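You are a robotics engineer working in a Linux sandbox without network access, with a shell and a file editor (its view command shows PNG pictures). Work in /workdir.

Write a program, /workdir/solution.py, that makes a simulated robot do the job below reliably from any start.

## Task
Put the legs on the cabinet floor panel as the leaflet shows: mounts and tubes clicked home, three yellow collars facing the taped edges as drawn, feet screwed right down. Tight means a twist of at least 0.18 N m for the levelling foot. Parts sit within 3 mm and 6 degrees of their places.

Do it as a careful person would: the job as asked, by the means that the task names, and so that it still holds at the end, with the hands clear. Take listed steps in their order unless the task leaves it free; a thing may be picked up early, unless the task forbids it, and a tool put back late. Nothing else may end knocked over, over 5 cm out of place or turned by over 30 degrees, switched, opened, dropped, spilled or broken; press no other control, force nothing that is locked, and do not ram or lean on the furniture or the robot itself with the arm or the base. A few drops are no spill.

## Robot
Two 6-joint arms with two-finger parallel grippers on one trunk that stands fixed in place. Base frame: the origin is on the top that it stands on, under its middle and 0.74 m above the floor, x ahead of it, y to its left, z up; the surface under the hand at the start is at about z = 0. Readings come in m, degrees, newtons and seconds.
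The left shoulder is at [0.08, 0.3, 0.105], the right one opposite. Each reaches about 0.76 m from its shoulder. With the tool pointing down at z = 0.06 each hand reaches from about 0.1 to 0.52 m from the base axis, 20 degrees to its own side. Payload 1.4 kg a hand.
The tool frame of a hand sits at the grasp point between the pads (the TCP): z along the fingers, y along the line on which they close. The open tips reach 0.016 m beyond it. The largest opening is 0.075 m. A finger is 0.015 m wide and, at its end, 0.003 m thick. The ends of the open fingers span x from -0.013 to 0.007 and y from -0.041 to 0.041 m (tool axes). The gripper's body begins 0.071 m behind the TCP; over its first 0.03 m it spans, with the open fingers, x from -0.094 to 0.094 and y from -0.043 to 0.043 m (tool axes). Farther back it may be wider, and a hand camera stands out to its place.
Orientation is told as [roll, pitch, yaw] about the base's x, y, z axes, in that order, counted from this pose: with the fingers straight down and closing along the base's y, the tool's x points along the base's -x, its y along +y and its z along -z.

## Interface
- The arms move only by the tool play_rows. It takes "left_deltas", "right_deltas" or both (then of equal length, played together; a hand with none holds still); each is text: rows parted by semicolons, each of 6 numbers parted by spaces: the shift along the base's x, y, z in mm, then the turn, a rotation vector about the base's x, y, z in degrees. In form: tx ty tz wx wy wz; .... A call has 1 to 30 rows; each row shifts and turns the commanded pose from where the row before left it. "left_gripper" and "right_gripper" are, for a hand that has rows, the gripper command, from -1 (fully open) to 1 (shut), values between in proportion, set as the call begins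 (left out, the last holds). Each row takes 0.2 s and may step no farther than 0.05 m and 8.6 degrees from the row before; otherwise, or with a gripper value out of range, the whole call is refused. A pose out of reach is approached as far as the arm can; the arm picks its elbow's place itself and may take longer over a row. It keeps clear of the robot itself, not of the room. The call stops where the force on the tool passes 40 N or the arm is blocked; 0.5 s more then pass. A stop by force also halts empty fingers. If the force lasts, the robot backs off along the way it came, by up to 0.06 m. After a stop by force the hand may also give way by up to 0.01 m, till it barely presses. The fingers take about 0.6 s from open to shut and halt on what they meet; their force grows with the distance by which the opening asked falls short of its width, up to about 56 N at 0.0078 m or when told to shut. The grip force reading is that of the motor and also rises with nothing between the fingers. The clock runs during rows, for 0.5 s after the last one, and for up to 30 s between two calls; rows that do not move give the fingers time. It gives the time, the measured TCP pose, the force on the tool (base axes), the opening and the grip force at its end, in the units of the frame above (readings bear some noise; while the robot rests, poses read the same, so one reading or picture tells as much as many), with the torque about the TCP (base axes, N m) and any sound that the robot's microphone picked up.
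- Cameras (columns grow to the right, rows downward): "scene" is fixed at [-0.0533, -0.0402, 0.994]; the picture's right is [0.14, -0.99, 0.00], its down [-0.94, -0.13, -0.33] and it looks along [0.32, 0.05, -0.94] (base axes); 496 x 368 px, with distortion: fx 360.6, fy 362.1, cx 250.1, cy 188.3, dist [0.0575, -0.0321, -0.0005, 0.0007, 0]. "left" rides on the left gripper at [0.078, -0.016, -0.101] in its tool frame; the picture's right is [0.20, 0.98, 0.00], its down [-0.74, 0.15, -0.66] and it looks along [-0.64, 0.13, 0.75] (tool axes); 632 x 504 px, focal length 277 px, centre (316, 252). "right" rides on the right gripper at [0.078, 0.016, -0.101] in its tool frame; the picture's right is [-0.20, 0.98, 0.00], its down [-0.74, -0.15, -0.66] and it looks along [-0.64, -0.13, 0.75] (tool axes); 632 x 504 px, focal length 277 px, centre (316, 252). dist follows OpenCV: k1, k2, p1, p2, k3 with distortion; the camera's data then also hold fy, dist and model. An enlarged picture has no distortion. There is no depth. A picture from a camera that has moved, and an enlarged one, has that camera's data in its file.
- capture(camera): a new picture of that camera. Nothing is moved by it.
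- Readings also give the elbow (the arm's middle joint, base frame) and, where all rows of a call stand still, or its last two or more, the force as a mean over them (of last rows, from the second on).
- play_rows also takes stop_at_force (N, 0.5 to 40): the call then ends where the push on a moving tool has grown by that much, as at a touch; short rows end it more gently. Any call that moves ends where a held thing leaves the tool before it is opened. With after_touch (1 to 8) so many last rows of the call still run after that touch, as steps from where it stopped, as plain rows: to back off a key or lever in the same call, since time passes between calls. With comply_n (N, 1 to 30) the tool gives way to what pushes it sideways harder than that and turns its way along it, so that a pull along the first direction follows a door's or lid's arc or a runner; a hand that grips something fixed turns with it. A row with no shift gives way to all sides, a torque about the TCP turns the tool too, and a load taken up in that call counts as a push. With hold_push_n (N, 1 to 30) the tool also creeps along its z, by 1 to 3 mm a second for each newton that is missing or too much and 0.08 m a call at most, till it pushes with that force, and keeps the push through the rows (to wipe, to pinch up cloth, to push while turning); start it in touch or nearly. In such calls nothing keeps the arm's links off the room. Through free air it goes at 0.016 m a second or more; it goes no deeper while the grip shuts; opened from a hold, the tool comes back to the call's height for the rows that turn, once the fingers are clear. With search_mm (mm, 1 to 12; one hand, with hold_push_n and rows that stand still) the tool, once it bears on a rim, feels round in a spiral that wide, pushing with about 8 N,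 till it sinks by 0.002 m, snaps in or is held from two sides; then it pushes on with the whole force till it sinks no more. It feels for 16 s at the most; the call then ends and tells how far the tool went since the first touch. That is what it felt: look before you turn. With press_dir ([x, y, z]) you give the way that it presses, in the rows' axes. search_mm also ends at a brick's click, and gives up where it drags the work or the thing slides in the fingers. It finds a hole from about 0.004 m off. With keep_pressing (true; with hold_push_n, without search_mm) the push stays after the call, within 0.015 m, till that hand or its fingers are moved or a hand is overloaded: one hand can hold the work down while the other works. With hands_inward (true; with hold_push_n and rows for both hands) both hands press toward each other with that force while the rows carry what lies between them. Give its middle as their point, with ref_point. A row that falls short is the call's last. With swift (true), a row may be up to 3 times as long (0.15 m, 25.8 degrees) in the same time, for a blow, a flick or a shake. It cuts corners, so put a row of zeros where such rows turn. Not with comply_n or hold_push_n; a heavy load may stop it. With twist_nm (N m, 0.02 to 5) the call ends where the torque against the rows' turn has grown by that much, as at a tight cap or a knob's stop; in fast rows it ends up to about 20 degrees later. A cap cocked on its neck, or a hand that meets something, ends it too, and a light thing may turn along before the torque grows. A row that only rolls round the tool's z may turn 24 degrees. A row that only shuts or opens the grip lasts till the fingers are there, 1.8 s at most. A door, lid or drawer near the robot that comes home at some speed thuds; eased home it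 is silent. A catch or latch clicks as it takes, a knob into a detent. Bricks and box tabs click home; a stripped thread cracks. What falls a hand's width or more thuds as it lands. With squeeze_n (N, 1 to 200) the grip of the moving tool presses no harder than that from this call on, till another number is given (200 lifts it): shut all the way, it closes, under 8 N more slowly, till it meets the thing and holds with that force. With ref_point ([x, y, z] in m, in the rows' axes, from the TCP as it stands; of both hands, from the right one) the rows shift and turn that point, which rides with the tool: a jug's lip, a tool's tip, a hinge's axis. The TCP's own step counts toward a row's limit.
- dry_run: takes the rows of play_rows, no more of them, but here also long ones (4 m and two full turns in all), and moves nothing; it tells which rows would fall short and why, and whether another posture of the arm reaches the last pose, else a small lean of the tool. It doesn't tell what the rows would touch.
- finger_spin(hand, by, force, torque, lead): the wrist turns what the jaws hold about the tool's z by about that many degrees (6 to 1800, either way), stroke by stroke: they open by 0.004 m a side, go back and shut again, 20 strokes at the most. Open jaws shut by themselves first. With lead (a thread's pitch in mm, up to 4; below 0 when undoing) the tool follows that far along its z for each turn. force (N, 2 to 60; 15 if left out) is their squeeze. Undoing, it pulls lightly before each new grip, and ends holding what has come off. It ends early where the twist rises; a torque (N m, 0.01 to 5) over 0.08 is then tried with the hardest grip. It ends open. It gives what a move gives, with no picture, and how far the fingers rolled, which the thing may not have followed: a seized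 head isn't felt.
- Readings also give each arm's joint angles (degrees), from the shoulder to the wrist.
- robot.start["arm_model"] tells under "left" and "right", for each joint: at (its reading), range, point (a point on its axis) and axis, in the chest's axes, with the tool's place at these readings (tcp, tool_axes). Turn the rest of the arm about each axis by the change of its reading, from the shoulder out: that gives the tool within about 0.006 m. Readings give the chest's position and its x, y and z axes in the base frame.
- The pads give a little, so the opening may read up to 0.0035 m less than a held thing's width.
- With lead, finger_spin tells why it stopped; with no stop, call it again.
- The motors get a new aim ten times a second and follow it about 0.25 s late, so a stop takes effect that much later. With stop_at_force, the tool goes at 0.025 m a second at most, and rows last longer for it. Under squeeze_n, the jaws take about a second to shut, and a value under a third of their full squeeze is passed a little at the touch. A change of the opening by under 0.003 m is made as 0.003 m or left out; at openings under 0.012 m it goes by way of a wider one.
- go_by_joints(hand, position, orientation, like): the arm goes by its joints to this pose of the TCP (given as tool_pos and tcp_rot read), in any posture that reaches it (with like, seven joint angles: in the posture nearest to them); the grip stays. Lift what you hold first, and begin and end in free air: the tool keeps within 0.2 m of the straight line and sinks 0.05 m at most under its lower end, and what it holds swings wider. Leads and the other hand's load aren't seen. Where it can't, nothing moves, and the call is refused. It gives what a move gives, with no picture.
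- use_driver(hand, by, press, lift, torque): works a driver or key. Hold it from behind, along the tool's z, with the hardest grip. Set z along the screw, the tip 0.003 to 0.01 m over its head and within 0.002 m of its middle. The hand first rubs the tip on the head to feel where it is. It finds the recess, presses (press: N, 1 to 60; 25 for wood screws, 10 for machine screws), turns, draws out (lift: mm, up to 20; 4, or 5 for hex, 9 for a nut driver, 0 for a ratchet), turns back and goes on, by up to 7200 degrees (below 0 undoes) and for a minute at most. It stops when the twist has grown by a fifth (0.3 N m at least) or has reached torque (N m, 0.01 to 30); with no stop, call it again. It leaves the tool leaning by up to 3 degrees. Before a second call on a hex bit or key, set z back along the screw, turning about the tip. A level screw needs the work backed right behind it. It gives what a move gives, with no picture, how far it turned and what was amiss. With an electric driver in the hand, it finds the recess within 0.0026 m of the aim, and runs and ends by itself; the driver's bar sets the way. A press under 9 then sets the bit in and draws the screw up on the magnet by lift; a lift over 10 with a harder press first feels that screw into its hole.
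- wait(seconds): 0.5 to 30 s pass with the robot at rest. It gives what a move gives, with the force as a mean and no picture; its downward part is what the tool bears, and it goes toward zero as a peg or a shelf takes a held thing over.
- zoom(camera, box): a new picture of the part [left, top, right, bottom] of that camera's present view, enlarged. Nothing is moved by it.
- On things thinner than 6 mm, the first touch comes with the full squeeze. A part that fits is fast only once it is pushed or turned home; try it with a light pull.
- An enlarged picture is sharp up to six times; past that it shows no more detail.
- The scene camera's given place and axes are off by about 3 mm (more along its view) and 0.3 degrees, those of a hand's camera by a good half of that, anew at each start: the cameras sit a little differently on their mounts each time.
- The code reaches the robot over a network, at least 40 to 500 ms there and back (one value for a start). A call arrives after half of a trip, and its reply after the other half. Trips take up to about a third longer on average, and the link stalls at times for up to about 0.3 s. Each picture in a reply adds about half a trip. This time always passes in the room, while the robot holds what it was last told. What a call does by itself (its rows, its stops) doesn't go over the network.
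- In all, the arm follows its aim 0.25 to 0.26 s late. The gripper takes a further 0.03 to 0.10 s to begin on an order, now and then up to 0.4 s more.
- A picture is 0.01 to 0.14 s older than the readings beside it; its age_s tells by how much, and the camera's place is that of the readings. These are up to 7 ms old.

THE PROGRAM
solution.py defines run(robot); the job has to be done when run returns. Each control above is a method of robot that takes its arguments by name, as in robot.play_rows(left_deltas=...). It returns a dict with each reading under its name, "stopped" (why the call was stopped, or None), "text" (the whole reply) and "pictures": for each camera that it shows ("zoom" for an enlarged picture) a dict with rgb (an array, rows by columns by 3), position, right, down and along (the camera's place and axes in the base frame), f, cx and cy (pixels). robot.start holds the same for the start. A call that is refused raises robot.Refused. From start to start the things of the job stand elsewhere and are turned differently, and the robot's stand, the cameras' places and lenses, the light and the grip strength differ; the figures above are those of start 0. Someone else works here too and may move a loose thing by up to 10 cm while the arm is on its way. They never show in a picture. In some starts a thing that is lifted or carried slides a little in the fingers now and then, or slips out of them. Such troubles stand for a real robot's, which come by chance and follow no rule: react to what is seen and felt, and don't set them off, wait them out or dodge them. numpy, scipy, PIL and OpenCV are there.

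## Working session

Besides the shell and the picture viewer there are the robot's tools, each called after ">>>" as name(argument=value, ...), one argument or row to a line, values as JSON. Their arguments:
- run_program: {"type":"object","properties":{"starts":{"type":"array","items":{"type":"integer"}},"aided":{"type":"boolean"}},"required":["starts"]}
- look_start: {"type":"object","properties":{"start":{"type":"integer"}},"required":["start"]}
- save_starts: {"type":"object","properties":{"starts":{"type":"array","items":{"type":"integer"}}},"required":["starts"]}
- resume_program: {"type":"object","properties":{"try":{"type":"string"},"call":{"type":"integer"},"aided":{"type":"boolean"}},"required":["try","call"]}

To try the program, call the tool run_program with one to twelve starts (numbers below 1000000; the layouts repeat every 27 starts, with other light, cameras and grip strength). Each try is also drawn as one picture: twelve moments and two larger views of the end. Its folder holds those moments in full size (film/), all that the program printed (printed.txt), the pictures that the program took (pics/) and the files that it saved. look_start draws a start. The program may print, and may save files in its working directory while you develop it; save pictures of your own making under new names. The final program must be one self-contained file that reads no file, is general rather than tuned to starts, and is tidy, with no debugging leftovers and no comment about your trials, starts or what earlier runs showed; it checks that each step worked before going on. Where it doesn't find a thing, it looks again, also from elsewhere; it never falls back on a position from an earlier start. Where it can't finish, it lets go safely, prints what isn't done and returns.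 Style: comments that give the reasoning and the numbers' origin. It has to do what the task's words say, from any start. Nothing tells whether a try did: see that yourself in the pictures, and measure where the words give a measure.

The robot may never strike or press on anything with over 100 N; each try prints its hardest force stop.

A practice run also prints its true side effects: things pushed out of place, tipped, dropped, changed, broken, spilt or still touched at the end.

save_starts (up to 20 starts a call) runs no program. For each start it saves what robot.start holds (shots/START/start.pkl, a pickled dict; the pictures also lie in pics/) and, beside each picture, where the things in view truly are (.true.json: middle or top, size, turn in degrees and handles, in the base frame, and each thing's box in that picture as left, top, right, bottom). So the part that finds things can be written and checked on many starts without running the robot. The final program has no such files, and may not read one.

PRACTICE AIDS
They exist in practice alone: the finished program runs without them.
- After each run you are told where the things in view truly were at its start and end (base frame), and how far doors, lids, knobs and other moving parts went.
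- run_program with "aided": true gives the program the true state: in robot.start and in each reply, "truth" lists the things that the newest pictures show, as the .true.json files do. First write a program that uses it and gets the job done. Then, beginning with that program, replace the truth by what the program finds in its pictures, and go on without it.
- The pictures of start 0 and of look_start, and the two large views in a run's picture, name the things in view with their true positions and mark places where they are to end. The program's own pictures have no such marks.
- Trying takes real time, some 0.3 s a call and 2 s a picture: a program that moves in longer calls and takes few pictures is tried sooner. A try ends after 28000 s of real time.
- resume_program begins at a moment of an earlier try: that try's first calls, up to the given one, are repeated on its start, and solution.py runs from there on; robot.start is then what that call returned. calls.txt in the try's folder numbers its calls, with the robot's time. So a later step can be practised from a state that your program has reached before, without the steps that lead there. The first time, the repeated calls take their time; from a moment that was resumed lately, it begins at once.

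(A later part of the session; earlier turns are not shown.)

```bash
cd /workdir && cat dev/i_job.py
```

```text
TALLEST = 0.11    # a tube, with a little to spare
# Looks at the panel's holes: m back and aside from its middle, height, turn and lean. They
# spread as widely as the work on the panel does, so that the fitted errors hold there.
CALIBRATION_LOOKS = [(0.06, 0, 0.2, 0, 16), (0.08, 0.06, 0.17, -35, 10), (0.02, 0.09, 0.19, -55, 25), (0, 0, 0.22, 0, 25),
                     (0.03, -0.09, 0.19, 55, 25), (0.08, -0.06, 0.17, 35, 10), (0.12, 0, 0.15, 0, 0), (0.05, 0, 0.15, 0, 30)]
# Looks round the table: the TCP's azimuth (outward) and distance from the arm's stand, and the
# tool's turn. The second set is for when something is still missing.
SURVEY_LOOKS = [[(-60, 0.28, 0), (-30, 0.25, 75), (-10, 0.24, 0)],
                [(-45, 0.24, -70), (-35, 0.4, 0), (-5, 0.38, 0), (5, 0.25, 95), (5, 0.25, -90)]]
# Aims (mm, along and across the camera's view) for a part that is to drop in. The view is
# least sure along itself, and the chamfers take up a good millimetre.
AIMS = [(0, 0), (1.5, 0), (-1.5, 0), (0, 0), (0, 1.5), (0, -1.5), (3, 0), (-3, 0), (0, 0), (2, 2), (-2, -2), (2, -2), (-2, 2)]
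PITCH = 0.003     # of the foot's thread, which is right-handed and about three turns long


class Job:
    def __init__(self, robot):
        self.link = Link(robot)
        self.arms = [Arm(self.link, side, robot.start) for side in ("left", "right")]
        self.whole_scene, self.scene_fix = View(robot.start["pictures"]["scene"]), Pose()
        self.bench = Bench(flat_pose(0.32, 0.09, PANEL_TOP))
        self.bench.clutter += TALLEST
        self.failed_grasps = []
        self.tight = set()

    # Getting about

    def travel(self, arm, goal, gap=None):
        """Go up, across and down to a pose; the fingers take the gap on the way across."""
        points, lowest = hand_points(arm, max(arm.gap, gap or 0)), 0.17    # an empty hand passes over everything
        if arm.part:
            points, lowest = np.vstack([points, arm.hold(np.vstack(SHAPES[arm.part.kind])[::3])]), min(arm.pose.p[2], goal.p[2])
        route = self.bench.route(arm, goal, points, self.bench.posts(arm.part), lowest)
        if route is None:
            raise Trouble("there is no clear way")
        rise, across, fall = route
        arm.follow(rise)
        arm.follow(across, gap)
        if fall:
            arm.settle(arm.kin.true_pose(across[-1]), 0.004)
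            arm.follow(fall)

    def park(self, arm):
        """Up and to its own side, but not beyond the mat, where other things stand."""
        pose = tool_pose((0.27, 0.33 * arm.outward, 0.23), 8 * arm.outward, 22)
        if norm(arm.pose.p - pose.p) > 0.04:
            self.travel(arm, pose)

    def take_turn(self, arm):
        for other in self.arms:
            if other is not arm:
                self.park(other)

    # Looking

    def scene(self, points):
        view = View(self.link.enlarged("scene", self.whole_scene, points, 0.17), lambda pose: self.scene_fix * pose)
        view.hidden = cover(view, [solid for arm in self.arms for solid in arm.links()], 3)
        return view

    def look(self, arm, points=None):
        view = arm.look(points)
        view.hidden |= cover(view, [solid for other in self.arms if other is not arm for solid in other.links()], 3)
        return view

    def find_panel(self):
        """The panel as the scene camera first shows it fixes the frame that all else is measured in."""
        for reach in (0.21, 0.3, 0.4):
            guess = self.bench.panel
            panel = panel_in(self.scene(guess(reach / 0.133 * PANEL_SHAPE)), guess)
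            if panel is not None:
                view = self.scene(panel(PANEL_SHAPE))
                panel = vote_for_panel(view, panel, 0.02, np.arange(-3, 3.1, 0.5))
                match = panel and match_holes(view, panel, 0.02)
                if match:
                    self.bench.panel, self.scene_fix = panel, match[0] * view.given.inv()
                    return
        raise Trouble("the panel isn't to be seen")

    def find_panel_again(self):
        """Look for the panel, with all that is fitted to it, up to 0.12 m from where it was."""
        panel, pieces = self.bench.panel, self.bench.pieces()
        view = self.scene(panel(2 * PANEL_SHAPE))
        steps = np.arange(-0.12, 0.121, 0.006)
        twists = np.array([[x, y, 0, 0, 0, turn] for x in steps for y in steps for turn in np.radians(range(-30, 31, 3))])
        outlines = visible_outlines(view, pieces, panel, np.zeros_like(view.hidden))
        score = np.concatenate([sweep_outline(outlines, panel, some, 0.005) for some in np.array_split(twists, 20)])
        for start in (panel, panel.nudged(twists[score.argmax()])):
            freedom = freedom_about(start, start, (2, 2, 0.01), (0.01, 0.01, 1))
            pose, share, _ = fit_outline([view], pieces, start, freedom, (), (0, 1, 5), 0.0006)
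            log('   panel again', pose.p * 1000, round(pose.yaw, 1), round(share, 2))
            if share > 0.55:
                self.bench.panel = flat_pose(*pose.p[:2], PANEL_TOP, pose.yaw)
                return

    def calibrate(self, arm):
        """Learn an arm's errors from pictures of the panel's holes; returns those pictures."""
        panel, taken, shots = self.bench.panel, [], []
        azimuth = arm.azimuth(panel.p)
        farther = 0.6 * max(norm((panel.p - arm.kin.base)[:2]) - 0.42, 0)

        def add_shot(view, q, direction, reach):
            view.pose = arm.kin.correction(q, direction) * view.given * arm.kin.camera_seat()
            match = match_holes(view, panel, reach)
            if match:
                shots.append((q, direction, view.given, *match))

        for back, aside, height, turn, lean in CALIBRATION_LOOKS:
            point = panel.p + about_z(azimuth) @ [-back - farther, aside, height - PANEL_TOP]
            arm.follow(arm.between(arm.posture(), arm.within_reach(tool_pose(point, azimuth + turn, lean))))
            taken.append((self.look(arm), arm.q, arm.direction))
            add_shot(*taken[-1], 0.06)
            if len(shots) == 1:
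                arm.kin.calibrate(shots)
                arm.note(arm.reply)
        # With the errors roughly known, the holes are found in the pictures that failed at first.
        for _ in range(2):
            if shots:
                misfits = arm.kin.calibrate(shots)
            shots.clear()
            for shot in taken:
                add_shot(*shot, 0.03)
        if len(shots) < 4:
            raise Trouble(f"the {arm.side} camera doesn't make out the holes")
        arm.note(arm.reply)
        log('cal', arm.side, misfits, arm.kin.errors[22:25] * 1000)
        save('shots' + arm.side, None, shots=[(q, d, g.p, g.R, s.p, s.R, w) for q, d, g, s, w in shots])
        return [view for view, _, _ in taken]

    def survey(self, views=()):
        """Find the loose parts and map what else is on the table."""
        bench, views = self.bench, list(views)
        wanted = [kind for kind in HANDLING for _ in bench.open_legs(kind)]
        halves = {arm: bench.panel(prism(rectangle(-260, 280, -40 * arm.outward, 420 * arm.outward), 0, 50)) for arm in self.arms}
        for looks in SURVEY_LOOKS:
            for arm in self.arms:
                self.take_turn(arm)
                views.append(self.scene(halves[arm]))
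                for azimuth, distance, turn in looks:
                    point = arm.kin.base * [1, 1, 0] + about_z(azimuth * arm.outward) @ [distance, 0, 0.19]
                    self.travel(arm, tool_pose(point, (azimuth + turn) * arm.outward, 0), FULL_GAP)
                    views.append(self.look(arm))
                    if (azimuth, distance, turn) == looks[0]:    # the arm now hides other things
                        views.append(self.scene(halves[arm]))
            fitted = solids_of(bench.fitted_parts())
            bench.loose = find_parts(views, wanted, bench.panel, fitted)
            log('survey', len(bench.loose), len(wanted), [(p.kind[0], *np.round(p.pose.p * 1000).astype(int).tolist()) for p in bench.loose])
            if len(bench.loose) == len(wanted):
                break
        save_all('survey', views)
        bench.clutter = clutter_heights(views, solids_of(bench.loose) + [bench.panel(PANEL_SHAPE)])

    def sight_panel(self, arm, leg):
        """The panel's pose as this hand sees it near a leg, and the picture.

        What is left of the arm's errors goes into this pose, and so cancels in the next short move."""
        bench, view = self.bench, self.look(arm)
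        others = solids_of(bench.loose)
        for spread in (2.0, 5.0):
            freedom = freedom_about(bench.panel, bench.seat("mount", leg), (spread, spread, 1), (0.15, 0.15, 0.4 * spread))
            pose, share, length = fit_outline([view], bench.pieces(), bench.panel, freedom, others, (0, 1, 5), 0.0003)
            log('   panel', round(share, 2), round(length, 2), 1000 * (pose(LEG_PLACES[leg]) - bench.panel(LEG_PLACES[leg])), round(pose.yaw - bench.panel.yaw, 2))
            save('panel', view, fits=[(solids, pose) for _, solids in bench.pieces()])
            if share > 0.5 and length > 0.15:
                bench.panel = flat_pose(*pose.p[:2], PANEL_TOP, pose.yaw)
                return pose, view
        raise Trouble("the panel isn't where it was")

    def sight_held(self, arm):
        """Measure how the part lies in the fingers; it may have slid."""
        part = arm.part
        view = self.look(arm, np.vstack(part.solids()))
        # Against a background of its own colour a part has no edge.
        alike = solids_of(other for other in self.bench.fitted_parts() + self.bench.loose
                          if other is not part and COLOURS[other.kind] == COLOURS[part.kind])
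        fits = []
        for spread in (1.5, 4.5):
            freedom = freedom_about(part.pose, arm.pose, (spread, 1.2, spread), (0.7, 1.7 * spread, 0))
            freedom[5] = np.r_[0, 0, 0, part.pose.R[:, 2] * np.radians(3)]
            fits.append(fit_outline([view], part.pieces(), part.pose, freedom, alike, (0, 1, 2, 4)))
            if fits[-1][1] > 0.75:
                break
        pose, share, length = max(fits, key=lambda fit: fit[1])
        log('   held', round(share, 2), round(length, 2), 1000 * (pose.p - part.pose.p) @ arm.pose.R, np.degrees(part.pose.twist_to(pose)[3:]) @ arm.pose.R, 'y', round(1000 * (arm.pose.inv() * pose)([0, 0, HANDLING[part.kind].grasp])[1], 2))
        save('held', view, fits=[(SHAPES[part.kind], pose)])
        if share < 0.4:
            raise Trouble(f"the {part.kind} can't be made out in the fingers")
        part.pose, arm.hold = pose, arm.pose.inv() * pose

    def sight_loose(self, arm, part):
        """Measure a part from close by, and see that the others are still in their places."""
        bench, view = self.bench, self.look(arm)
        everything = bench.loose + bench.fitted_parts()
        others = solids_of(other for other in everything if other is not part)
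        freedom = freedom_about(part.pose, part.pose, (3.5, 3.5, 1.5), (0.3, 0.3, 5))
        pose, share, length = fit_outline([view], part.pieces(), part.pose, freedom, others, (0, 1, 5), 0.0002)
        log('   loose', round(share, 2), round(length, 2), 1000 * (pose.p - part.pose.p), round(pose.yaw - part.pose.yaw, 1))
        save('loose', view, fits=[(SHAPES[part.kind], pose)])
        if share < 0.45 or length < 0.05 or is_gone(view, Part(part.kind, pose), others):
            raise Trouble(f"a {part.kind} isn't where it was")
        part.pose = pose
        for picture in (view, self.scene(np.array([other.pose.p for other in everything] + list(bench.panel(PANEL_SHAPE))))):
            for other in bench.loose:
                if other is not part and is_gone(picture, other, solids_of(rest for rest in everything if rest is not other)):
                    save('gone', picture, fits=[(SHAPES[other.kind], other.pose)])
                    raise Trouble(f"a {other.kind} isn't where it was")

    # Handling

    def pick(self, arm, part, grasp):
        handling = HANDLING[part.kind]
        self.travel(arm, (part.pose * grasp).raised(HOVER), handling.opening)
        for _ in range(3):
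            arm.settle((part.pose * grasp).raised(HOVER), 0.003)
            before = part.pose
            self.sight_loose(arm, part)
            if norm(part.pose.p - before.p) < 0.006:
                break
        target = part.pose * grasp
        self.failed_grasps.append((arm, target))
        arm.settle(target.raised(HOVER - 0.008), 0.0015)
        arm.line(target, 0.008)
        arm.settle(target, 0.0012, 3)
        # The fingers centre it between them.
        hold = arm.pose.inv() * part.pose
        arm.grip(0)
        log('   grip', arm.gap, arm.force, 1000 * arm.pose.twist_to(target)[:3])
        if abs(arm.gap - handling.width) > 0.004:
            raise Trouble(f"the fingers missed a {part.kind}")
        self.failed_grasps.pop()
        arm.part, arm.hold = part, hold.shifted([0, -hold(grasp.p)[1], 0])

    def let_go(self, arm):
        opening, arm.part = HANDLING[arm.part.kind].opening, None
        arm.grip(opening)

    def set_down(self, arm, pose):
        """Stand the held part on the table or the panel."""
        part = arm.part
        self.travel(arm, (pose * arm.hold.inv()).raised(0.025))
        self.sight_held(arm)
        arm.settle((pose * arm.hold.inv()).raised(0.004), 0.0015)
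        arm.sink(0.008)
        self.let_go(arm)
        part.pose = flat_pose(*part.pose.p[:2], pose.p[2], part.pose.yaw)

    def insert(self, arm, leg, goal):
        """Lower the held part into its place until it bears; returns how high (m) it stands above home."""
        part, place = arm.part, self.bench.panel.inv() * goal
        entry = HANDLING[part.kind].entry
        self.travel(arm, (goal * arm.hold.inv()).raised(entry + 0.02))
        for attempt, aim in enumerate(AIMS):
            if aim == (0, 0):
                arm.settle((goal * arm.hold.inv()).raised(entry + 0.012), 0.002)
                self.sight_held(arm)
                goal = self.sight_panel(arm, leg)[0] * place
            aside = about_z(heading(arm.pose.R[:, 1]) - 90) @ np.r_[aim, 0] / 1000
            arm.settle((goal * arm.hold.inv()).shifted(aside).raised(entry + 0.003), 0.0008, 5)
            log('   aim', aim, 1000 * (part.pose.p - goal.p))
            sunk = arm.sink(entry + 0.003)
            height = part.pose.p[2] - goal.p[2]
            log('   sunk', round(1000 * sunk), 1000 * (part.pose.p - goal.p), arm.force)
            if height < entry - max(0.0045, 0.3 * entry):
                return height
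            arm.shift(sunk)
        raise Trouble(f"a {part.kind} doesn't go in")

    def fit(self, arm, leg, goal):
        """Bring the held part home; a foot is only set on its thread."""
        part, bench = arm.part, self.bench
        place = bench.panel.inv() * goal
        height = self.insert(arm, leg, goal)
        if part.kind in ("mount", "tube"):
            clicks = self.link.clicks + 1 + max(self.clicks_due() - self.link.clicks, 0)
            arm.press(part.pose.p, lambda: self.link.clicks >= clicks)
        elif part.kind == "collar" and height > 0.002:
            arm.press(part.pose.p, lambda: arm.force[2] > 8)
        log('   home', round(1000 * (part.pose.p - goal.p)[2], 1), arm.force, self.link.clicks)
        self.let_go(arm)
        bench.loose.remove(part)
        bench.fitted[leg][part.kind] = place.raised(height if part.kind == "foot" else 0)

    def clicks_due(self):
        return sum(kind in parts for parts in self.bench.fitted for kind in ("mount", "tube"))

    def stance_at(self, kind, leg, spread=0):
        """The best arm and tool pose for a fitted part, with room to turn by spread degrees both ways."""
        seat = self.bench.seat(kind, leg)
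        costs = self.bench.stances(self.arms, kind, seat, 0.03, self.bench.posts(but_leg=leg),
                                   HANDLING[kind].turns if kind == "collar" else range(0, 360, 10))
        costs = np.max([np.roll(costs, turn // 10, axis=2) for turn in range(-spread, spread + 1, 10)], axis=0)
        costs += np.array([0.3 * (norm(arm.pose.p - seat.p) > 0.2) for arm in self.arms])[:, None, None]
        if np.isinf(costs.min()):
            raise Trouble(f"a {kind} is out of reach")
        a, b, k = np.unravel_index(costs.argmin(), costs.shape)
        log('   stance', self.arms[a].side, LEANS[b], 10 * k, round(costs.min(), 1))
        self.take_turn(self.arms[a])
        return self.arms[a], grasp_on(kind, 10 * k, LEANS[b])

    def sight_fitted(self, arm, kind, leg):
        """Measure a fitted part's height and turn on its leg; returns the panel's pose as this hand sees it."""
        panel, view = self.sight_panel(arm, leg)
        part = Part(kind, panel * self.bench.fitted[leg][kind])
        others = solids_of(Part(name, panel * pose) for other, parts in enumerate(self.bench.fitted)
                           for name, pose in parts.items() if COLOURS[name] == COLOURS[kind] and (name, other) != (kind, leg))
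        freedom = freedom_about(part.pose, part.pose, (0.4, 0.4, 4), (0.3, 0.3, 7))
        pose, share, length = fit_outline([view], part.pieces(), part.pose, freedom, others, (2, 5), 0.0002)
        log('   fitted', kind, round(share, 2), round(length, 2), 1000 * ((panel.inv() * pose).p - (self.bench.panel.inv() * self.bench.seat(kind, leg)).p), round((panel.inv() * pose).yaw, 1))
        save('fitted', view, fits=[(SHAPES[kind], pose)])
        if share > 0.35:
            self.bench.fitted[leg][kind] = panel.inv() * pose
        return panel

    def screw(self, leg):
        """Screw a foot down by strokes round its axis, and tighten it."""
        bench, handling = self.bench, HANDLING["foot"]
        arm, grasp = self.stance_at("foot", leg, STROKE)
        home = bench.panel.inv() * bench.seat("foot", leg)
        self.travel(arm, (bench.panel * home * grasp).raised(0.035), handling.opening)
        for stroke in range(24):
            if stroke % 4 == 0:
                panel = self.sight_fitted(arm, "foot", leg)
            foot = bench.fitted[leg]["foot"]
            seat = panel * home
            start = seat.raised(np.clip(foot.p[2] - home.p[2], 0.002, 0.008)) * flat_pose(0, 0, 0, STROKE) * grasp
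            if stroke == 0:
                arm.settle((seat * grasp).raised(0.03), 0.002)
                arm.line((seat * grasp).raised(0.008), 0.008)
            arm.orbit(seat.p, wrap(start.yaw - arm.pose.yaw), arm.pose.p[2] - start.p[2])
            arm.settle(start, 0.001, 3)
            # A light grip and a slight push: 4 N sideways up here would lever the mount out of its catch.
            arm.grip(0, 14)
            if abs(arm.gap - handling.width) > 0.004:
                raise Trouble("the fingers missed a foot")
            arm.shift(-0.004)
            drop = PITCH * 2 * STROKE / 360
            free = arm.orbit(seat.p, -2 * STROKE, drop, twist_nm=0.2)
            log('   stroke', stroke, free, arm.force, arm.torque, 1000 * (arm.pose.p - seat.p), self.link.clicks)
            tight = not free and self.tighten(arm, seat.p)
            arm.grip(handling.opening)
            bench.fitted[leg]["foot"] = foot.raised(-min(drop, max(foot.p[2] - home.p[2], 0)))
            if tight:
                self.sight_fitted(arm, "foot", leg)
                self.tight.add(leg)
                return
        raise Trouble("a foot doesn't get tight")

    def tighten(self, arm, axis):
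        """Turn on to twice the 0.18 N m asked for, as the reading is 0.1 unsure; the panel slips from 0.6."""
        arm.grip(0, 25)
        for _ in range(7):
            arm.orbit(axis, -3)
            log('      tighten', arm.torque, arm.force, round(arm.pose.yaw, 1))
            if arm.torque[2] > 0.36:
                return True
        return False

    def press_leg(self, leg):
        """Press on top of a leg with the fingertips, for a catch that hasn't taken."""
        kind = [kind for kind in ("mount", "tube", "foot") if kind in self.bench.fitted[leg]][-1]
        arm, grasp = self.stance_at(kind, leg)
        place = self.bench.fitted[leg][kind].p
        top = Pose(place + [0, 0, HEIGHTS[kind]]) * Pose(-0.013 * grasp.R[:, 2] + [0, 0, 0.003], grasp.R)
        gap = {"mount": 0.038, "tube": 0.029, "foot": 0.02}[kind]    # the tips then stand on its wall
        self.travel(arm, (self.bench.panel * top).raised(0.015), gap)
        panel = self.sight_panel(arm, leg)[0]
        arm.settle((panel * top).raised(0.005))
        arm.sink(0.008)
        arm.press(panel(place), lambda: self.link.clicks >= self.clicks_due())

    def secure(self, first):
        """Press legs until as many catches have been heard to take as there are."""
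        for leg in sorted(range(4), key=lambda leg: leg != first):
            if self.link.clicks < self.clicks_due() and self.bench.fitted[leg]:
                self.press_leg(leg)
        self.link.clicks = self.clicks_due()

    # The job

    def has_failed(self, arm, pose):
        return any(arm is tried and norm(pose.p - where.p) < 0.012 and norm(pose.twist_to(where)[3:]) < 0.25
                   for tried, where in self.failed_grasps)

    def advance(self, kind):
        """Do the next piece of work on the parts of a kind; False if there is none."""
        for leg, parts in enumerate(self.bench.fitted):
            if "foot" in parts and leg not in self.tight:
                self.screw(leg)
                self.secure(leg)
                return True
        if not self.bench.open_legs(kind):
            return False
        move = self.bench.next_move(self.arms, kind, self.has_failed)
        if move is None:
            raise Trouble(f"there is no {kind} within reach")
        log('MOVE', kind, move.leg, move.arm.side, round(move.cost, 1), 1000 * move.part.pose.p, 'lean', round(np.degrees(np.arccos(-move.grasp.R[2, 2]))), 't', move.arm.reply['time'])
        self.take_turn(move.arm)
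        self.pick(move.arm, move.part, move.grasp)
        if move.leg is None:
            self.set_down(move.arm, move.goal)
        else:
            self.fit(move.arm, move.leg, move.goal)
            self.secure(move.leg)
        return True

    def put_back(self, arm):
        """Stand the held part wherever that is easiest."""
        part, bench = arm.part, self.bench
        points, posts = hand_points(arm, HANDLING[part.kind].opening), bench.posts(part)
        poses = [flat_pose(*place, yaw) for place in bench.resting_places(part) if place[2] < 0.02 for yaw in range(0, 360, 15)]
        costs = [bench.stance_cost(arm, pose * arm.hold.inv(), 0.025, points, posts) for pose in poses]
        self.set_down(arm, poses[int(np.argmin(costs))])

    def recover(self):
        """Free the hands and look the table over again."""
        for arm in self.arms:
            arm.play([STILL] * 3)
            if arm.part and arm.gap < HANDLING[arm.part.kind].width - 0.012:
                arm.part = None
            if not arm.part and arm.pose.p[2] < 0.2:
                arm.grip(min(arm.gap + 0.012, FULL_GAP))
            self.park(arm)
        self.find_panel_again()
        for arm in self.arms:
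            if arm.part:
                self.put_back(arm)
        self.survey()

    def prepare(self):
        for arm in self.arms:    # the hands start low among the parts
            arm.line(tool_pose(arm.pose.p + [-0.03, 0, 0.06], 0, 15))
            self.park(arm)
        self.find_panel()
        views = []
        for arm in self.arms:
            self.take_turn(arm)
            views += self.calibrate(arm)
        self.survey(views)

    def work(self):
        troubles = 0
        for kind in HANDLING:
            busy, shaken = True, False
            while busy:
                checkpoint(self)
                try:
                    if shaken:
                        self.recover()
                    busy, shaken = self.advance(kind), False
                except Trouble as trouble:
                    print(f"Looking again: {trouble}.")
                    log('TROUBLE', trouble)
                    troubles, shaken = troubles + 1, True
                    if troubles > 6:
                        return
        for arm in self.arms:
            self.park(arm)


def run(robot):
    job = Job(robot)
    job.prepare()
    job.work()
```

```bash
cd /workdir && cat dev/f_arm.py dev/x_dev.py
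```

```text
STILL = np.zeros(6)
FULL_GAP = 0.075
# Joint stiffness (N m a radian), measured by pressing the shut fingers on the panel.
STIFFNESS = np.array([80.0, 80.0, 80.0, 10.0, 10.0, 10.0])
# The corners of the open gripper that come nearest to the arm's own stand, in the tool's frame.
BODY_EDGE = np.array([[x, y, -0.07] for x in (-0.09, -0.06, -0.03, 0.01) for y in (-0.068, 0.068)])


class Trouble(Exception):
    """A step didn't go as planned."""


class Link:
    """Passes calls on to the robot and counts the catches that are heard to take and to let go."""

    def __init__(self, robot):
        self.robot, self.clicks = robot, 0

    def call(self, control, **arguments):
        try:
            reply = getattr(self.robot, control)(**arguments)
        except self.robot.Refused as refusal:
            raise Trouble(f"{control} was refused: {refusal}") from refusal
        heard = re.findall(r"[a-z]+", str(reply.get("heard", "")))
        self.clicks += heard.count("snap") - heard.count("pop")
        return reply

    def enlarged(self, camera, whole, points, least):
        """An enlarged picture round these points; whole is a plain view with the camera's present pose."""
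        pixels = whole.project(points)
        low, high = np.clip(pixels.min(0), 0, whole.size), np.clip(pixels.max(0), 0, whole.size)
        half = whole.size / 2 * np.clip(1.1 * ((high - low) / whole.size).max(), least, 1.0)
        middle = np.clip((low + high) / 2, half, whole.size - half)
        box = [int(round(edge)) for edge in np.r_[middle - half, middle + half]]
        return self.call("zoom", camera=camera, box=box)["pictures"]["zoom"]


class Arm:
    """One arm. Its pose is the true one as far as known: the reading with the learnt errors."""

    def __init__(self, link, side, start):
        self.link, self.side = link, side
        self.outward = 1 if side == "left" else -1
        self.kin = Kinematics(start["arm_model"][side], np.array(start["chest position"]))
        self.q = np.radians(start[side + "_joint angles"])[JOINTS]
        self.direction = np.zeros(6)      # the side of its backlash that each joint lies on
        self.part = self.hold = None      # the part in the fingers, and its pose in the tool's frame
        self.note(start)
        self.lens = View(start["pictures"][side])
        self.lens_place = self.read.inv() * self.lens.given

    def note(self, reply):
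        self.reply = reply
        q = np.radians(reply[self.side + "_joint angles"])[JOINTS]
        self.direction = np.clip(self.direction + (q - self.q) / np.radians(0.15), -1, 1)
        self.q = q
        turn = Rotation.from_euler("xyz", reply[self.side + "_tcp_rot"], degrees=True).as_matrix()
        self.read = Pose(reply[self.side + "_tool_pos"], turn @ TOOL_DOWN)
        self.fix = self.kin.correction(q, self.direction)
        self.pose = self.fix * self.read
        self.force = np.array(reply[self.side + "_contact_force"])
        self.torque = np.array(reply[self.side + "_ft_torque"])
        self.gap = reply[self.side + "_finger_gap"]
        if self.part:
            self.part.pose = self.pose * self.hold

    def posture(self):
        q = self.kin.inverse(self.read)
        return self.q if q is None else q

    def play(self, twists, gap=None, **options):
        """Play twists (m, radians) as rows, cut to the allowed length; False if twist_nm ended them."""
        rows = []
        for twist in twists:
            pieces = int(max(norm(twist[:3]) / 0.045, norm(twist[3:]) / 0.14)) + 1
            rows += [" ".join(f"{value:.3f}" for value in np.r_[1000 * twist[:3], np.degrees(twist[3:])] / pieces)] * pieces
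        if gap is not None:
            options[self.side + "_gripper"] = float(np.clip(1 - 2 * gap / FULL_GAP, -1, 1))
        for first in range(0, len(rows), 30):
            self.note(self.link.call("play_rows", **{self.side + "_deltas": ";".join(rows[first:first + 30])}, **options))
            stopped = self.reply.get("stopped")
            if stopped and "twist_nm" in options and "torque" in stopped:
                return False
            if stopped:
                raise Trouble(stopped)
        return True

    def grip(self, gap, squeeze=200):
        self.play([STILL], gap, squeeze_n=squeeze)

    def twists_through(self, postures):
        poses = [self.kin.forward(q)[0] for q in postures]
        return [a.twist_to(b) for a, b in zip(poses, poses[1:])]

    def follow(self, postures, gap=None):
        """Go through joint postures. Rows are relative, so the arm's present sag is carried along."""
        if postures:
            self.play(self.twists_through([self.posture()] + postures) + [STILL], gap)

    def line(self, pose, step=0.012):
        """Go straight to a pose that is near."""
        end = self.kin.solve(pose)
        if self.kin.margin(end) < -1:
            raise Trouble("a pose is out of reach")
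        # The reading's error changes along the way, but over a short line it changes evenly.
        whole = self.read.twist_to(self.kin.correction(end, self.direction).inv() * pose)
        count = int(max(norm(whole[:3]) / step, norm(whole[3:]) / 0.08)) + 1
        self.play([whole / count] * count + [STILL])

    def miss(self, pose):
        """How far (m) the tool is from a pose; a turn counts as at 0.1 m from the TCP."""
        twist = self.pose.twist_to(pose)
        return max(norm(twist[:3]), 0.1 * norm(twist[3:]))

    def settle(self, pose, tolerance=0.001, tries=4):
        """Friction leaves each move about 1 mm off, so correct until it happens to be close."""
        for _ in range(tries):
            if self.miss(pose) < tolerance:
                break
            self.line(pose)
            if norm(self.force) > 12:    # more than the joints' friction
                break
        if self.miss(pose) > tolerance + 0.004:
            raise Trouble(f"the {self.side} hand is held up {1000 * self.miss(pose):.0f} mm short")

    def shift(self, height):
        rows = int(abs(height) / 0.004) + 1
        self.play([np.r_[height / rows * UP, 0, 0, 0]] * rows + [STILL])

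    def sink(self, most):
        """Go down until the tool bears on something; returns the length commanded.

        The first step is the longest, since friction swallows some 5 mm of it."""
        done, step = 0.0, 0.009
        while done < most + 0.01:
            before = self.pose.p[2]
            self.shift(-step)
            done, step = done + step, 0.005
            if self.force[2] > 4.5 or (done > 0.01 and before - self.pose.p[2] < 0.0015 and self.force[2] > 2):
                break
        return done

    def press(self, point, done):
        """Press straight down at a point, ever harder, until done() or nearly at the 40 N stop.

        Soft joints would tip the tool and let it skid, so each joint is commanded past its
        place by just what the force will bend it back."""
        q = self.posture()
        per_newton = self.kin.jacobian(q).T @ np.r_[-UP, np.cross(point - self.pose.p, -UP)] / STIFFNESS

        def wind(start, end, rows):
            self.play(self.twists_through([q + per_newton * force for force in np.linspace(start, end, rows + 1)]) + [STILL])

        wound = 0.0
        while not done() and self.force[2] < 35 and wound < 55:
            more = np.clip((37 - self.force[2]) / 3, 1.5, 8)
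            wind(wound, wound + more, 2)
            wound += more
            log('      press', round(wound), self.force, round(1000 * self.pose.p[2], 1), self.link.clicks)
        # It stays bearing a little: a pull would undo the catch.
        wind(wound, min(max(wound - self.force[2] + 4, 0), wound), 6)

    def orbit(self, point, degrees, drop=0.0, **options):
        """Turn the tool about the upright through a point; False if twist_nm ended it."""
        shares = np.linspace(0, 1, int(abs(degrees) / 7) + 2)
        postures = [self.kin.solve(self.pose.turned_about(point, about_z(degrees * share)).raised(-drop * share))
                    for share in shares]
        if min(map(self.kin.margin, postures)) < -1:
            raise Trouble("a turn is out of reach")
        return self.play(self.twists_through(postures) + [STILL], **options)

    def azimuth(self, point):
        return heading(np.asarray(point) - self.kin.base)

    def own_clearance(self, q):
        """How far (m) a posture is from those at which the robot stops short of its own body.

        Dry runs show two limits: the camera near the upper arm, the gripper near the arm's stand."""
        tool, _, at = self.kin.forward(q)
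        upper, lens = (at[2] - at[1]) / norm(at[2] - at[1]), tool(self.lens_place.p) - at[1]
        body = tool(BODY_EDGE) - self.kin.base
        return min(norm(lens - upper * max(lens @ upper, 0)), np.hypot(body[:, 0], body[:, 1]).min()) - 0.064

    def within_reach(self, pose, margin=4.0):
        """The posture for a pose, with as little extra lean away from the shoulder as it takes."""
        across = about_z(self.azimuth(pose.p))[:, 1]
        for extra in range(0, 61, 3):
            leaning = pose.turned_about(pose.p, rot(-across * np.radians(extra)))
            if self.kin.margin(self.kin.inverse(leaning)) > margin - 6:
                q = self.kin.solve(leaning)
                if self.kin.margin(q) > margin:
                    return q
        return None

    def between(self, start, end):
        """Postures from start to end, evenly by the joints, in steps of 5 degrees or 25 mm."""
        distance = norm(self.kin.forward(start)[0].p - self.kin.forward(end)[0].p)
        count = int(max(np.degrees(np.abs(end - start).max()) / 5, distance / 0.025)) + 1
        return [start + (end - start) * (i + 1) / count for i in range(count)]

    def look(self, points=None):
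        """A picture from the hand's camera, enlarged round the points if any are given."""
        def correct(pose):
            return self.fix * pose * self.kin.camera_seat()

        self.lens.pose = correct(self.read * self.lens_place)
        view = View(self.link.call("capture", camera=self.side)["pictures"][self.side] if points is None
                    else self.link.enlarged(self.side, self.lens, points, 0.4), correct)
        view.hidden = cover(view, self.hand(), 3)
        return view

    def hand(self):
        return [self.pose(solid) for solid in hand_solids(self.gap + 0.001)]

    def links(self):
        """Rough solids round the whole arm, which is 0.1 m thick at most, to mask it in pictures."""
        at = self.fix(self.kin.forward(self.q)[2])
        joints = [self.kin.base * [1, 1, 0], at[1], at[2], at[3], at[4], self.pose([-0.04, 0, -0.11]),
                  self.pose(self.lens_place.p)]
        ball = lathe((30, -50), (55, -20), (55, 20), (30, 50))[::4]
        return [np.vstack([a + ball, b + ball]) for a, b in zip(joints, joints[1:])] + self.hand()


import pickle,time,traceback,copy
LOG=open('log.txt','w')
np.set_printoptions(precision=2,suppress=True,linewidth=250)
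def log(*a): print(*[round(float(x),4) if isinstance(x,np.floating) else x for x in a],file=LOG,flush=True)
SAVED=[]; CALLS=[0]; POINTS=[]; RESUME=None
def save(name,view,fits=(),**k):
    name=f'{CALLS[0]}{name}'
    if view is None: SAVED.append(dict(name=name,**k)); return
    SAVED.append(dict(name=name,jpg=cv2.imencode('.png',view.rgb)[1],hid=cv2.imencode('.png',view.hidden)[1],f=view.f,cx=view.centre[0],cy=view.centre[1],p=view.pose.p,R=view.pose.R,gp=view.given.p,gR=view.given.R,fits=[(s,P.p,P.R) for s,P in fits],**k))
def save_all(name,views):
    for i,v in enumerate(views): save(f'{name}{i}',v)
def plain(x):
    if isinstance(x,(Pose,Part,Bench,Kinematics,Arm,View,Job,Link)): return ('@',type(x).__name__,{k:plain(v) for k,v in vars(x).items() if k not in('robot','link','failed_grasps','reply','shades','masks')})
    if isinstance(x,list): return [plain(v) for v in x]
    if isinstance(x,dict): return {k:plain(v) for k,v in x.items()}
    return copy.copy(x)
def unplain(x):
    if isinstance(x,tuple) and len(x)==3 and isinstance(x[0],str) and x[0]=='@':
        o=object.__new__(globals()[x[1]]); vars(o).update({k:unplain(v) for k,v in x[2].items()}); return o
    if isinstance(x,list): return [unplain(v) for v in x]
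    if isinstance(x,dict): return {k:unplain(v) for k,v in x.items()}
    return x
def checkpoint(job):
    log('@',CALLS[0],'cpu',round(time.process_time()),'real',round(time.time()-T0)); s=plain(job); s[2]['whole_scene'][2]['rgb']=None
    for a in s[2]['arms']: a[2]['lens'][2]['rgb']=None; a[2]['lens'][2]['hidden']=None
    s[2]['bench'][2]['clutter']=s[2]['bench'][2]['clutter'].astype(np.float16)
    POINTS.append((CALLS[0],s,job.link.clicks)); pickle.dump(POINTS,open('points.pkl','wb'))
class Counting:
    def __init__(s,r): s.r=r; s.start=r.start; s.Refused=r.Refused
    def __getattr__(s,n):
        def f(**k):
            r=getattr(s.r,n)(**k); CALLS[0]+=1
            for key in r:
                if key=='stopped' and r[key] or not(key.startswith(('left_','right_','chest')) or key in('stopped','text','time','pictures','truth','arm_model') or 'joints allow' in key or 'times; it' in key or 'stopped in row' in key): log('   !',CALLS[0],key[:150],':',str(r[key])[:200])
            return r
        return f
T0=time.time(); plain_run=run
def run(robot):
    robot=Counting(robot)
    try:
        if RESUME is None: return plain_run(robot)
        n,s,clicks=[p for p in pickle.load(open(f'/workdir/runs/{RESUME[0]}/points.pkl','rb')) if p[0]==RESUME[1]][-1]
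        job=unplain(s); job.link=Link(robot); job.link.clicks=clicks; job.failed_grasps=[]; CALLS[0]=n
        for a in job.arms: a.link=job.link; a.note(robot.wait(seconds=.5))
        resumed(job)
    except Exception: log(traceback.format_exc())
    finally: pickle.dump(SAVED,open('views.pkl','wb')); log('end',CALLS[0],'cpu',round(time.process_time()),'real',round(time.time()-T0))
def resumed(job): job.work()
```

```bash
cd /workdir && cat dev/d_fit.py dev/e_parts.py dev/c_holes.py
```

```text
OUTLINE_STEP = 0.002


def prism(outline, z0, z1):
    """Corners (m) of an upright convex solid; the arguments are in mm."""
    outline = np.asarray(outline, float)
    return np.vstack([np.c_[outline, np.full(len(outline), z)] for z in (z0, z1)]) / 1000


def circle(radius, x=0.0, y=0.0, start=0.0, end=360.0, count=36):
    angles = np.radians(np.linspace(start, end, count, endpoint=end - start < 360))
    return np.c_[x + radius * np.cos(angles), y + radius * np.sin(angles)]


def rectangle(x0, x1, y0, y1):
    return np.array([[x0, y0], [x1, y0], [x1, y1], [x0, y1]], float)


def lathe(*profile, x=0.0, y=0.0):
    """A convex turned solid from (radius, z) pairs in mm."""
    return np.vstack([np.c_[circle(radius, x, y), np.full(36, z)] for radius, z in profile]) / 1000


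def hull_of(pixels):
    """Indices of a point set's outline, clockwise in the picture."""
    return cv2.convexHull(pixels.astype(np.float32), returnPoints=False)[:, 0]


def cover(view, solids, grow=0):
    """Mask of the pixels that convex solids (corners in the base frame) cover."""
    mask = np.zeros(view.rgb.shape[:2], np.uint8)
    for solid in solids:
        depth = view.depth(solid)
        if depth.max() > 0.02:
            pixels = np.clip(view.project(solid[depth > 0.01]), -20000, 20000)
            cv2.fillConvexPoly(mask, np.round(pixels[hull_of(pixels)] * 8).astype(np.int32), 1, shift=3)
    return cv2.dilate(mask, np.ones((2 * grow + 1,) * 2)) if grow else mask


def outline(view, solids, pose):
    """Points (in the part's frame) along its silhouette, with their outward normals in the picture."""
    points, normals, hulls = [], [], []
    for solid in solids:
        solid = solid[view.depth(pose(solid)) > 0.03]
        if len(solid) < 3:
            continue
        pixels = view.project(pose(solid))
        order = hull_of(pixels)
        corners, pixels = solid[order], pixels[order]
        hulls.append(pixels)
        steps, sides = np.roll(corners, -1, 0) - corners, np.roll(pixels, -1, 0) - pixels
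        run = np.r_[0, np.cumsum(np.linalg.norm(sides, axis=1))]
        stride = OUTLINE_STEP * view.scale(pose(corners.mean(0)))
        at = np.arange(stride / 2, run[-1], stride)
        k = np.searchsorted(run, at, side="right") - 1
        length = (run[k + 1] - run[k])[:, None]
        points.append(corners[k] + steps[k] * (at - run[k])[:, None] / length)
        normals.append(sides[k][:, ::-1] * [1, -1] / length)
    points, normals = np.vstack([np.empty((0, 3))] + points), np.vstack([np.empty((0, 2))] + normals)
    shown = view.inside(view.project(pose(points)), 4)
    points, normals = points[shown], normals[shown]
    # A point is on the silhouette if the spot just outside it belongs to none of the solids.
    beyond, free = view.project(pose(points)) + 1.5 * normals, np.ones(len(points), bool)
    for pixels in hulls:
        outward = (np.roll(pixels, -1, 0) - pixels)[:, ::-1] * [1, -1]
        free &= (beyond @ outward.T > (pixels * outward).sum(1)).any(1)
    return points[free], normals[free]


def sample(image, pixels):
    grid = pixels.astype(np.float32).reshape(-1, pixels.shape[-2], 2)
    return cv2.remap(image, grid, None, cv2.INTER_LINEAR, borderMode=cv2.BORDER_REPLICATE).reshape(pixels.shape[:-1])


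def shade(view, colour):
    """A picture in which a thing of this colour is higher than what surrounds it.

    Logarithms make the edges equally strong in light and in shadow."""
    if colour not in view.shades:
        red, green, blue = np.log(cv2.GaussianBlur(view.rgb.astype(np.float32), (0, 0), 0.7) + 8).transpose(2, 0, 1)
        view.shades[colour] = {"black": -green, "white": (red + blue) / 2, "yellow": red - blue}[colour]
    return view.shades[colour]


def find_edges(view, colour, pixels, normals, reach):
    """Along each normal, the offset (pixels) of the best fall in shade, and the fall's height."""
    offsets = np.arange(-reach - 1.0, reach + 1.5, 0.5)
    line = np.mean([sample(shade(view, colour), (pixels + side * normals[:, ::-1] * [1, -1])[:, None]
                           + offsets[:, None] * normals[:, None]) for side in (-1.5, 0, 1.5)], axis=0)
    # The place is taken from plain brightness: in logarithms it would lean to the dark side.
    fall = line[:, :-4] - line[:, 4:]
    k = (fall * np.exp(-(offsets[2:-2] / (1.5 * reach)) ** 2)).argmax(1)
    rows = np.arange(len(k))[:, None]
    near = np.clip(k[:, None] + np.arange(-2, 7), 0, len(offsets) - 1)
    plain = line[rows, near] if colour == "yellow" else np.exp(line[rows, near] * (-1 if colour == "black" else 1))
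    slope = np.abs(np.diff(plain, axis=1)) ** 2 + 1e-9
    middles = (offsets[near[:, 1:]] + offsets[near[:, :-1]]) / 2
    return (slope * middles).sum(1) / slope.sum(1), fall[rows[:, 0], k]


def edge_support(view, colour, pixels, normals, width):
    """0 to 1 at each pixel: how clearly the shade falls across it along the normal."""
    image = shade(view, colour)
    fall = sample(image, pixels - width * normals) - sample(image, pixels + width * normals)
    return np.clip(fall / 0.35, -0.3, 1.0)


def visible_outlines(view, pieces, pose, hidden):
    """For each (colour, solids) of a thing, the outline that neither the mask nor a later piece hides."""
    found = []
    for colour, solids in pieces[::-1]:
        points, normals = outline(view, solids, pose)
        columns, rows = np.round(view.project(pose(points))).astype(int).T
        good = hidden[rows, columns] == 0
        if good.any():
            found.append((view, colour, points[good], normals[good]))
        if len(pieces) > 1:
            hidden = hidden | cover(view, [pose(solid) for solid in solids], 2)
    return found


def sweep_outline(outlines, pose, twists, width):
    """For each twist of the thing, the number of outline points within width (m) of an edge."""
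    turns = Rotation.from_rotvec(twists[:, 3:]).as_matrix() @ pose.R
    score = np.zeros(len(twists))
    for view, colour, points, normals in outlines:
        every = len(points) // 60 + 1
        moved = points[::every] @ turns.transpose(0, 2, 1) + (pose.p + twists[:, :3])[:, None]
        score += every * edge_support(view, colour, view.project(moved), normals[::every],
                                      max(1.2, width * view.scale(pose.p))).sum(1)
    return score


def fit_outline(views, pieces, pose, freedom, others=(), sweep=(), slack=0.00012):
    """Refine a thing's pose so that its silhouette lies on the pictures' edges.

    freedom: rows of twists (about the thing's origin), each one standard deviation long.
    others: solids that hide the thing or merge with it.
    sweep: rows of freedom to be searched first, over three deviations either way.
    slack: how well (m) the model and the cameras' poses can be expected to agree.
    Returns the pose, the share of the visible silhouette that lies on an edge, and its length (m)."""
    start, x = pose, np.zeros(len(freedom))
    masks = [view.hidden | cover(view, others, int(0.001 * view.scale(pose.p)) + 1) for view in views]

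    def outlines_at(where):
        return [found for view, mask in zip(views, masks) for found in visible_outlines(view, pieces, where, mask)]

    if sweep:
        outlines, span, width = outlines_at(pose), 3.0, 0.0025
        for _ in range(3):
            trials = np.tile(x, (9 ** len(sweep), 1))
            trials[:, list(sweep)] += list(itertools.product(np.linspace(-span, span, 9), repeat=len(sweep)))
            score = sweep_outline(outlines, start, trials @ freedom, width) - 0.1 * (trials ** 2).sum(1)
            x, span, width = trials[score.argmax()], span / 3, width / 2
    for reach in (0.003, 0.0015, 0.001, 0.001):
        pose, rows, misses, strong = start.nudged(x @ freedom), [], [], []
        for view, colour, points, normals in outlines_at(pose):
            pixels, scale = view.project(pose(points)), view.scale(pose.p)
            offsets, heights = find_edges(view, colour, pixels, normals, max(2, round((reach + slack) * scale)))
            noise = 0.2 + slack * scale    # pixels
            moves = [view.project(pose.nudged(0.01 * twist)(points)) - pixels for twist in freedom]
            rows.append((np.array(moves) * normals).sum(2).T / 0.01 / noise)
            misses.append(offsets / noise)
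            strong.append(np.clip(heights / 0.3, 0, 1) * (heights > 0.08))
        if sum(map(len, rows)) < 12:
            return start, 0.0, 0.0
        rows, misses, strong = np.vstack(rows), np.concatenate(misses), np.concatenate(strong)
        step = np.zeros(len(x))
        for tolerance in (6.0, 4.0, 2.5, 2.0, 2.0):
            weights = 0.3 * strong / (1 + ((misses - rows @ step) / tolerance) ** 2) ** 2
            step = np.linalg.solve(rows.T * weights @ rows + np.eye(len(x)), rows.T * weights @ misses - x)
        x = x + step
    share = float(np.mean(strong * (np.abs(misses - rows @ step) < 2.5)))
    return start.nudged(x @ freedom), share, len(rows) * OUTLINE_STEP


def freedom_about(pose, frame, shifts, turns):
    """Twists of a thing that may shift (mm) along and turn (degrees) about a frame's axes."""
    rows = [np.r_[axis * size / 1000, 0, 0, 0] for axis, size in zip(frame.R.T, shifts)]
    for axis, size in zip(frame.R.T, turns):
        turn = axis * np.radians(size)
        rows.append(np.r_[np.cross(turn, pose.p - frame.p), turn])
    return np.array(rows)


# Each part's origin is on its axis, in the face that it stands on; sizes in mm, measured in
# close pictures. A collar's plate looks along its -x.
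def rounded_square(half, radius):
    inner = half - radius
    return np.vstack([circle(radius, inner * np.sign(np.cos(np.radians(a + 45))),
                             inner * np.sign(np.sin(np.radians(a + 45))), a, a + 90, 6) for a in (0, 90, 180, 270)])


SHAPES = {
    "mount": [np.vstack([prism(rounded_square(29, 7), 9.4, 12.5), prism(rounded_square(28.5, 7), 9, 13)]),
              lathe((22.5, 13), (22.5, 34.4), (21.9, 35))]
    + [lathe((2.8, 0), (3.8, 1.5), (3.8, 9), x=1000 * x, y=1000 * y) for x, y, _ in PEG_PLACES],
    "tube": [lathe((17, 0), (18, 1), (18, 103.4), (17.4, 104)), lathe((20.5, 57), (21, 57.5), (21, 61.5), (20.5, 62))],
    "collar": [prism(np.vstack([circle(22.3, 0, 0, a, a + 23.7, 4), circle(18.6, 0, 0, a, a + 23.7, 2)]), 0, 14.7)
               for a in 37.8 + 23.7 * np.arange(12)]
    + [prism(rectangle(-31.1, -27.5, -20, 20), 0, 24), prism(rectangle(-27.5, -21.3, -4, 4), 0, 14.7)],
    "foot": [lathe((25.7, 27), (26.7, 28), (26.7, 38.8), (25.7, 41)), lathe((11.3, 0), (13, 2), (13, 27))],
}
HEIGHTS = {"mount": 0.035, "tube": 0.104, "collar": 0.024, "foot": 0.041}
COLOURS = {"mount": "black", "tube": "black", "collar": "yellow", "foot": "black"}
PANEL_SHAPE = prism(rectangle(-133, 133, -132, 132), -18, 0)
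PANEL_FACE = np.linspace(PANEL_SHAPE[4:], np.roll(PANEL_SHAPE[4:], 1, 0), 12, endpoint=False).reshape(-1, 3)


def hand_solids(gap):
    """Fingers and body in the tool's frame, measured from the other hand's camera."""
    # Cuts through a finger at z: its span in x and its thickness (mm).
    cuts = [(16, -6, 6, 3), (-30, -42, 9, 12), (-56, -90, 10, 30), (-72, -90, 10, 30)]
    solids = [prism(rectangle(-92, 10, -43, 43), -101, -71)]
    for side in (1, -1):
        rings = [prism(rectangle(x0, x1, side * 500 * gap, side * (500 * gap + thick)), z, z)[:4] for z, x0, x1, thick in cuts]
        solids += [np.vstack(pair) for pair in zip(rings, rings[1:])]
    return solids


# The panel's frame lies in the middle of its top face; -x points to the FRONT tape and -y to
# the END tape. Sizes are measured in hand-camera pictures.
PANEL_TOP = 0.018
LEG_PLACES = np.array([[0.088, -0.092, 0], [0.088, 0.092, 0], [-0.088, -0.092, 0], [-0.088, 0.092, 0]])
PEG_PLACES = 0.016 * np.array([[1, 1, 0], [-1, 1, 0], [-1, -1, 0], [1, -1, 0]])
HOLES = (LEG_PLACES[:, None] + PEG_PLACES).reshape(-1, 3)
HOLE_RADIUS = 0.004
TAPES = np.array([point for along in np.linspace(-0.04, 0.04, 17) for point in ([-0.115, along, 0], [along, -0.115, 0])])


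def dark_spots(view):
    """Middles (pixels) of the dark spots that have a hole's size if they lie on the panel."""
    grey = cv2.cvtColor(view.rgb, cv2.COLOR_RGB2GRAY).astype(np.float32)
    widest = int(2.6 * HOLE_RADIUS * view.f / (view.pose.p[2] - PANEL_TOP)) + 5
    paper = cv2.morphologyEx(cv2.GaussianBlur(grey, (0, 0), 1.0), cv2.MORPH_CLOSE, np.ones((widest | 1,) * 2))
    dark = (grey < 0.72 * paper) & (paper > 60)
    _, _, stats, middles = cv2.connectedComponentsWithStats(dark.astype(np.uint8))
    stats, middles = stats[1:], middles[1:]
    rays = view.rays(middles)
    depth = (view.pose.p[2] - PANEL_TOP) / np.maximum(-rays[:, 2], 1e-3)
    area = np.pi * (HOLE_RADIUS * view.f / depth) ** 2 * np.maximum(-rays[:, 2], 1e-3)
    good = (stats[:, 4] > 0.5 * area) & (stats[:, 4] < 1.7 * area + 8) & (stats[:, 4] > 6)
    good &= (stats[:, 4] > 0.5 * stats[:, 2] * stats[:, 3]) & view.inside(middles, stats[:, 2:4].max(1)[:, None] / 2 + 1)
    return middles[good]


def vote_for_panel(view, panel, reach, turns):
    """The panel's pose that puts most holes on dark spots, up to reach (m) from the given one."""
    ground, best = view.on_plane(dark_spots(view), PANEL_TOP), (4.0, None)
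    # Each pairing of a spot with a hole proposes a shift; the right one suits many other pairs.
    for turn in turns:
        turned = panel.turned_about(panel.p, about_z(turn))
        shifts = (ground[:, None] - turned(HOLES)).reshape(-1, 3)
        shifts = shifts[np.linalg.norm(shifts, axis=1) < reach]
        if len(shifts):
            votes = np.exp(-((shifts[:, None] - shifts) ** 2).sum(2) / 0.007 ** 2).sum(1)
            if votes.max() > best[0]:
                best = (votes.max(), turned.shifted(shifts[votes.argmax()]))
    return best[1]


def match_holes(view, panel, reach):
    """The camera's pose from the panel's holes, which lie up to reach (m) from where expected.

    Returns the pose and the matrix that weighs a twist from it, or None."""
    spots, holes = dark_spots(view), panel(HOLES)
    seen = vote_for_panel(view, panel, reach, range(-12, 13, 2))
    if seen is None:
        return None
    pose, loose = panel * seen.inv() * view.pose, np.r_[[1 / 0.02] * 3, [1 / 0.06] * 3]
    for tolerance in (0.014, 0.012, 0.008, 0.004, 0.002, 0.001):
        gaps = np.linalg.norm(view.project(holes, pose)[:, None] - spots, axis=2)
        hit = gaps.min(1) < tolerance * view.f / np.linalg.norm(holes - pose.p, axis=1)
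        if hit.sum() < 7:
            return None
        targets, start = spots[gaps.argmin(1)[hit]], pose
        fit = least_squares(lambda x: np.r_[(view.project(holes[hit], start.nudged(x)) - targets).ravel(), 0.1 * loose * x],
                            np.zeros(6), loss="soft_l1")
        pose = start.nudged(fit.x)
    if np.sqrt(np.mean(fit.fun[:-6] ** 2)) > 0.4 or hit.reshape(4, 4).any(1).sum() < 3:
        return None
    # Spots are found to 0.15 px; what the arm's model can't explain is 0.35 mm and 0.08 degrees.
    covariance = np.linalg.inv(fit.jac.T @ fit.jac) * 0.15 ** 2 + np.diag([0.00035] * 3 + [0.0014] * 3) ** 2
    return pose, np.linalg.cholesky(np.linalg.inv(covariance)).T


def panel_in(view, guess):
    """The panel's pose anywhere within 0.25 m of the guess; the yellow tapes tell its sides."""
    panel = vote_for_panel(view, guess, 0.25, range(-90, 90, 2))
    if panel is None:
        return None
    # The holes look the same after half a turn, and nearly so after a quarter.
    turned = [panel.turned_about(panel.p, about_z(turn)) for turn in (0, 90, 180, 270)]
    yellow = [sample(shade(view, "yellow"), view.project(pose(TAPES))[None]).mean() for pose in turned]
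    return turned[int(np.argmax(yellow))]
```

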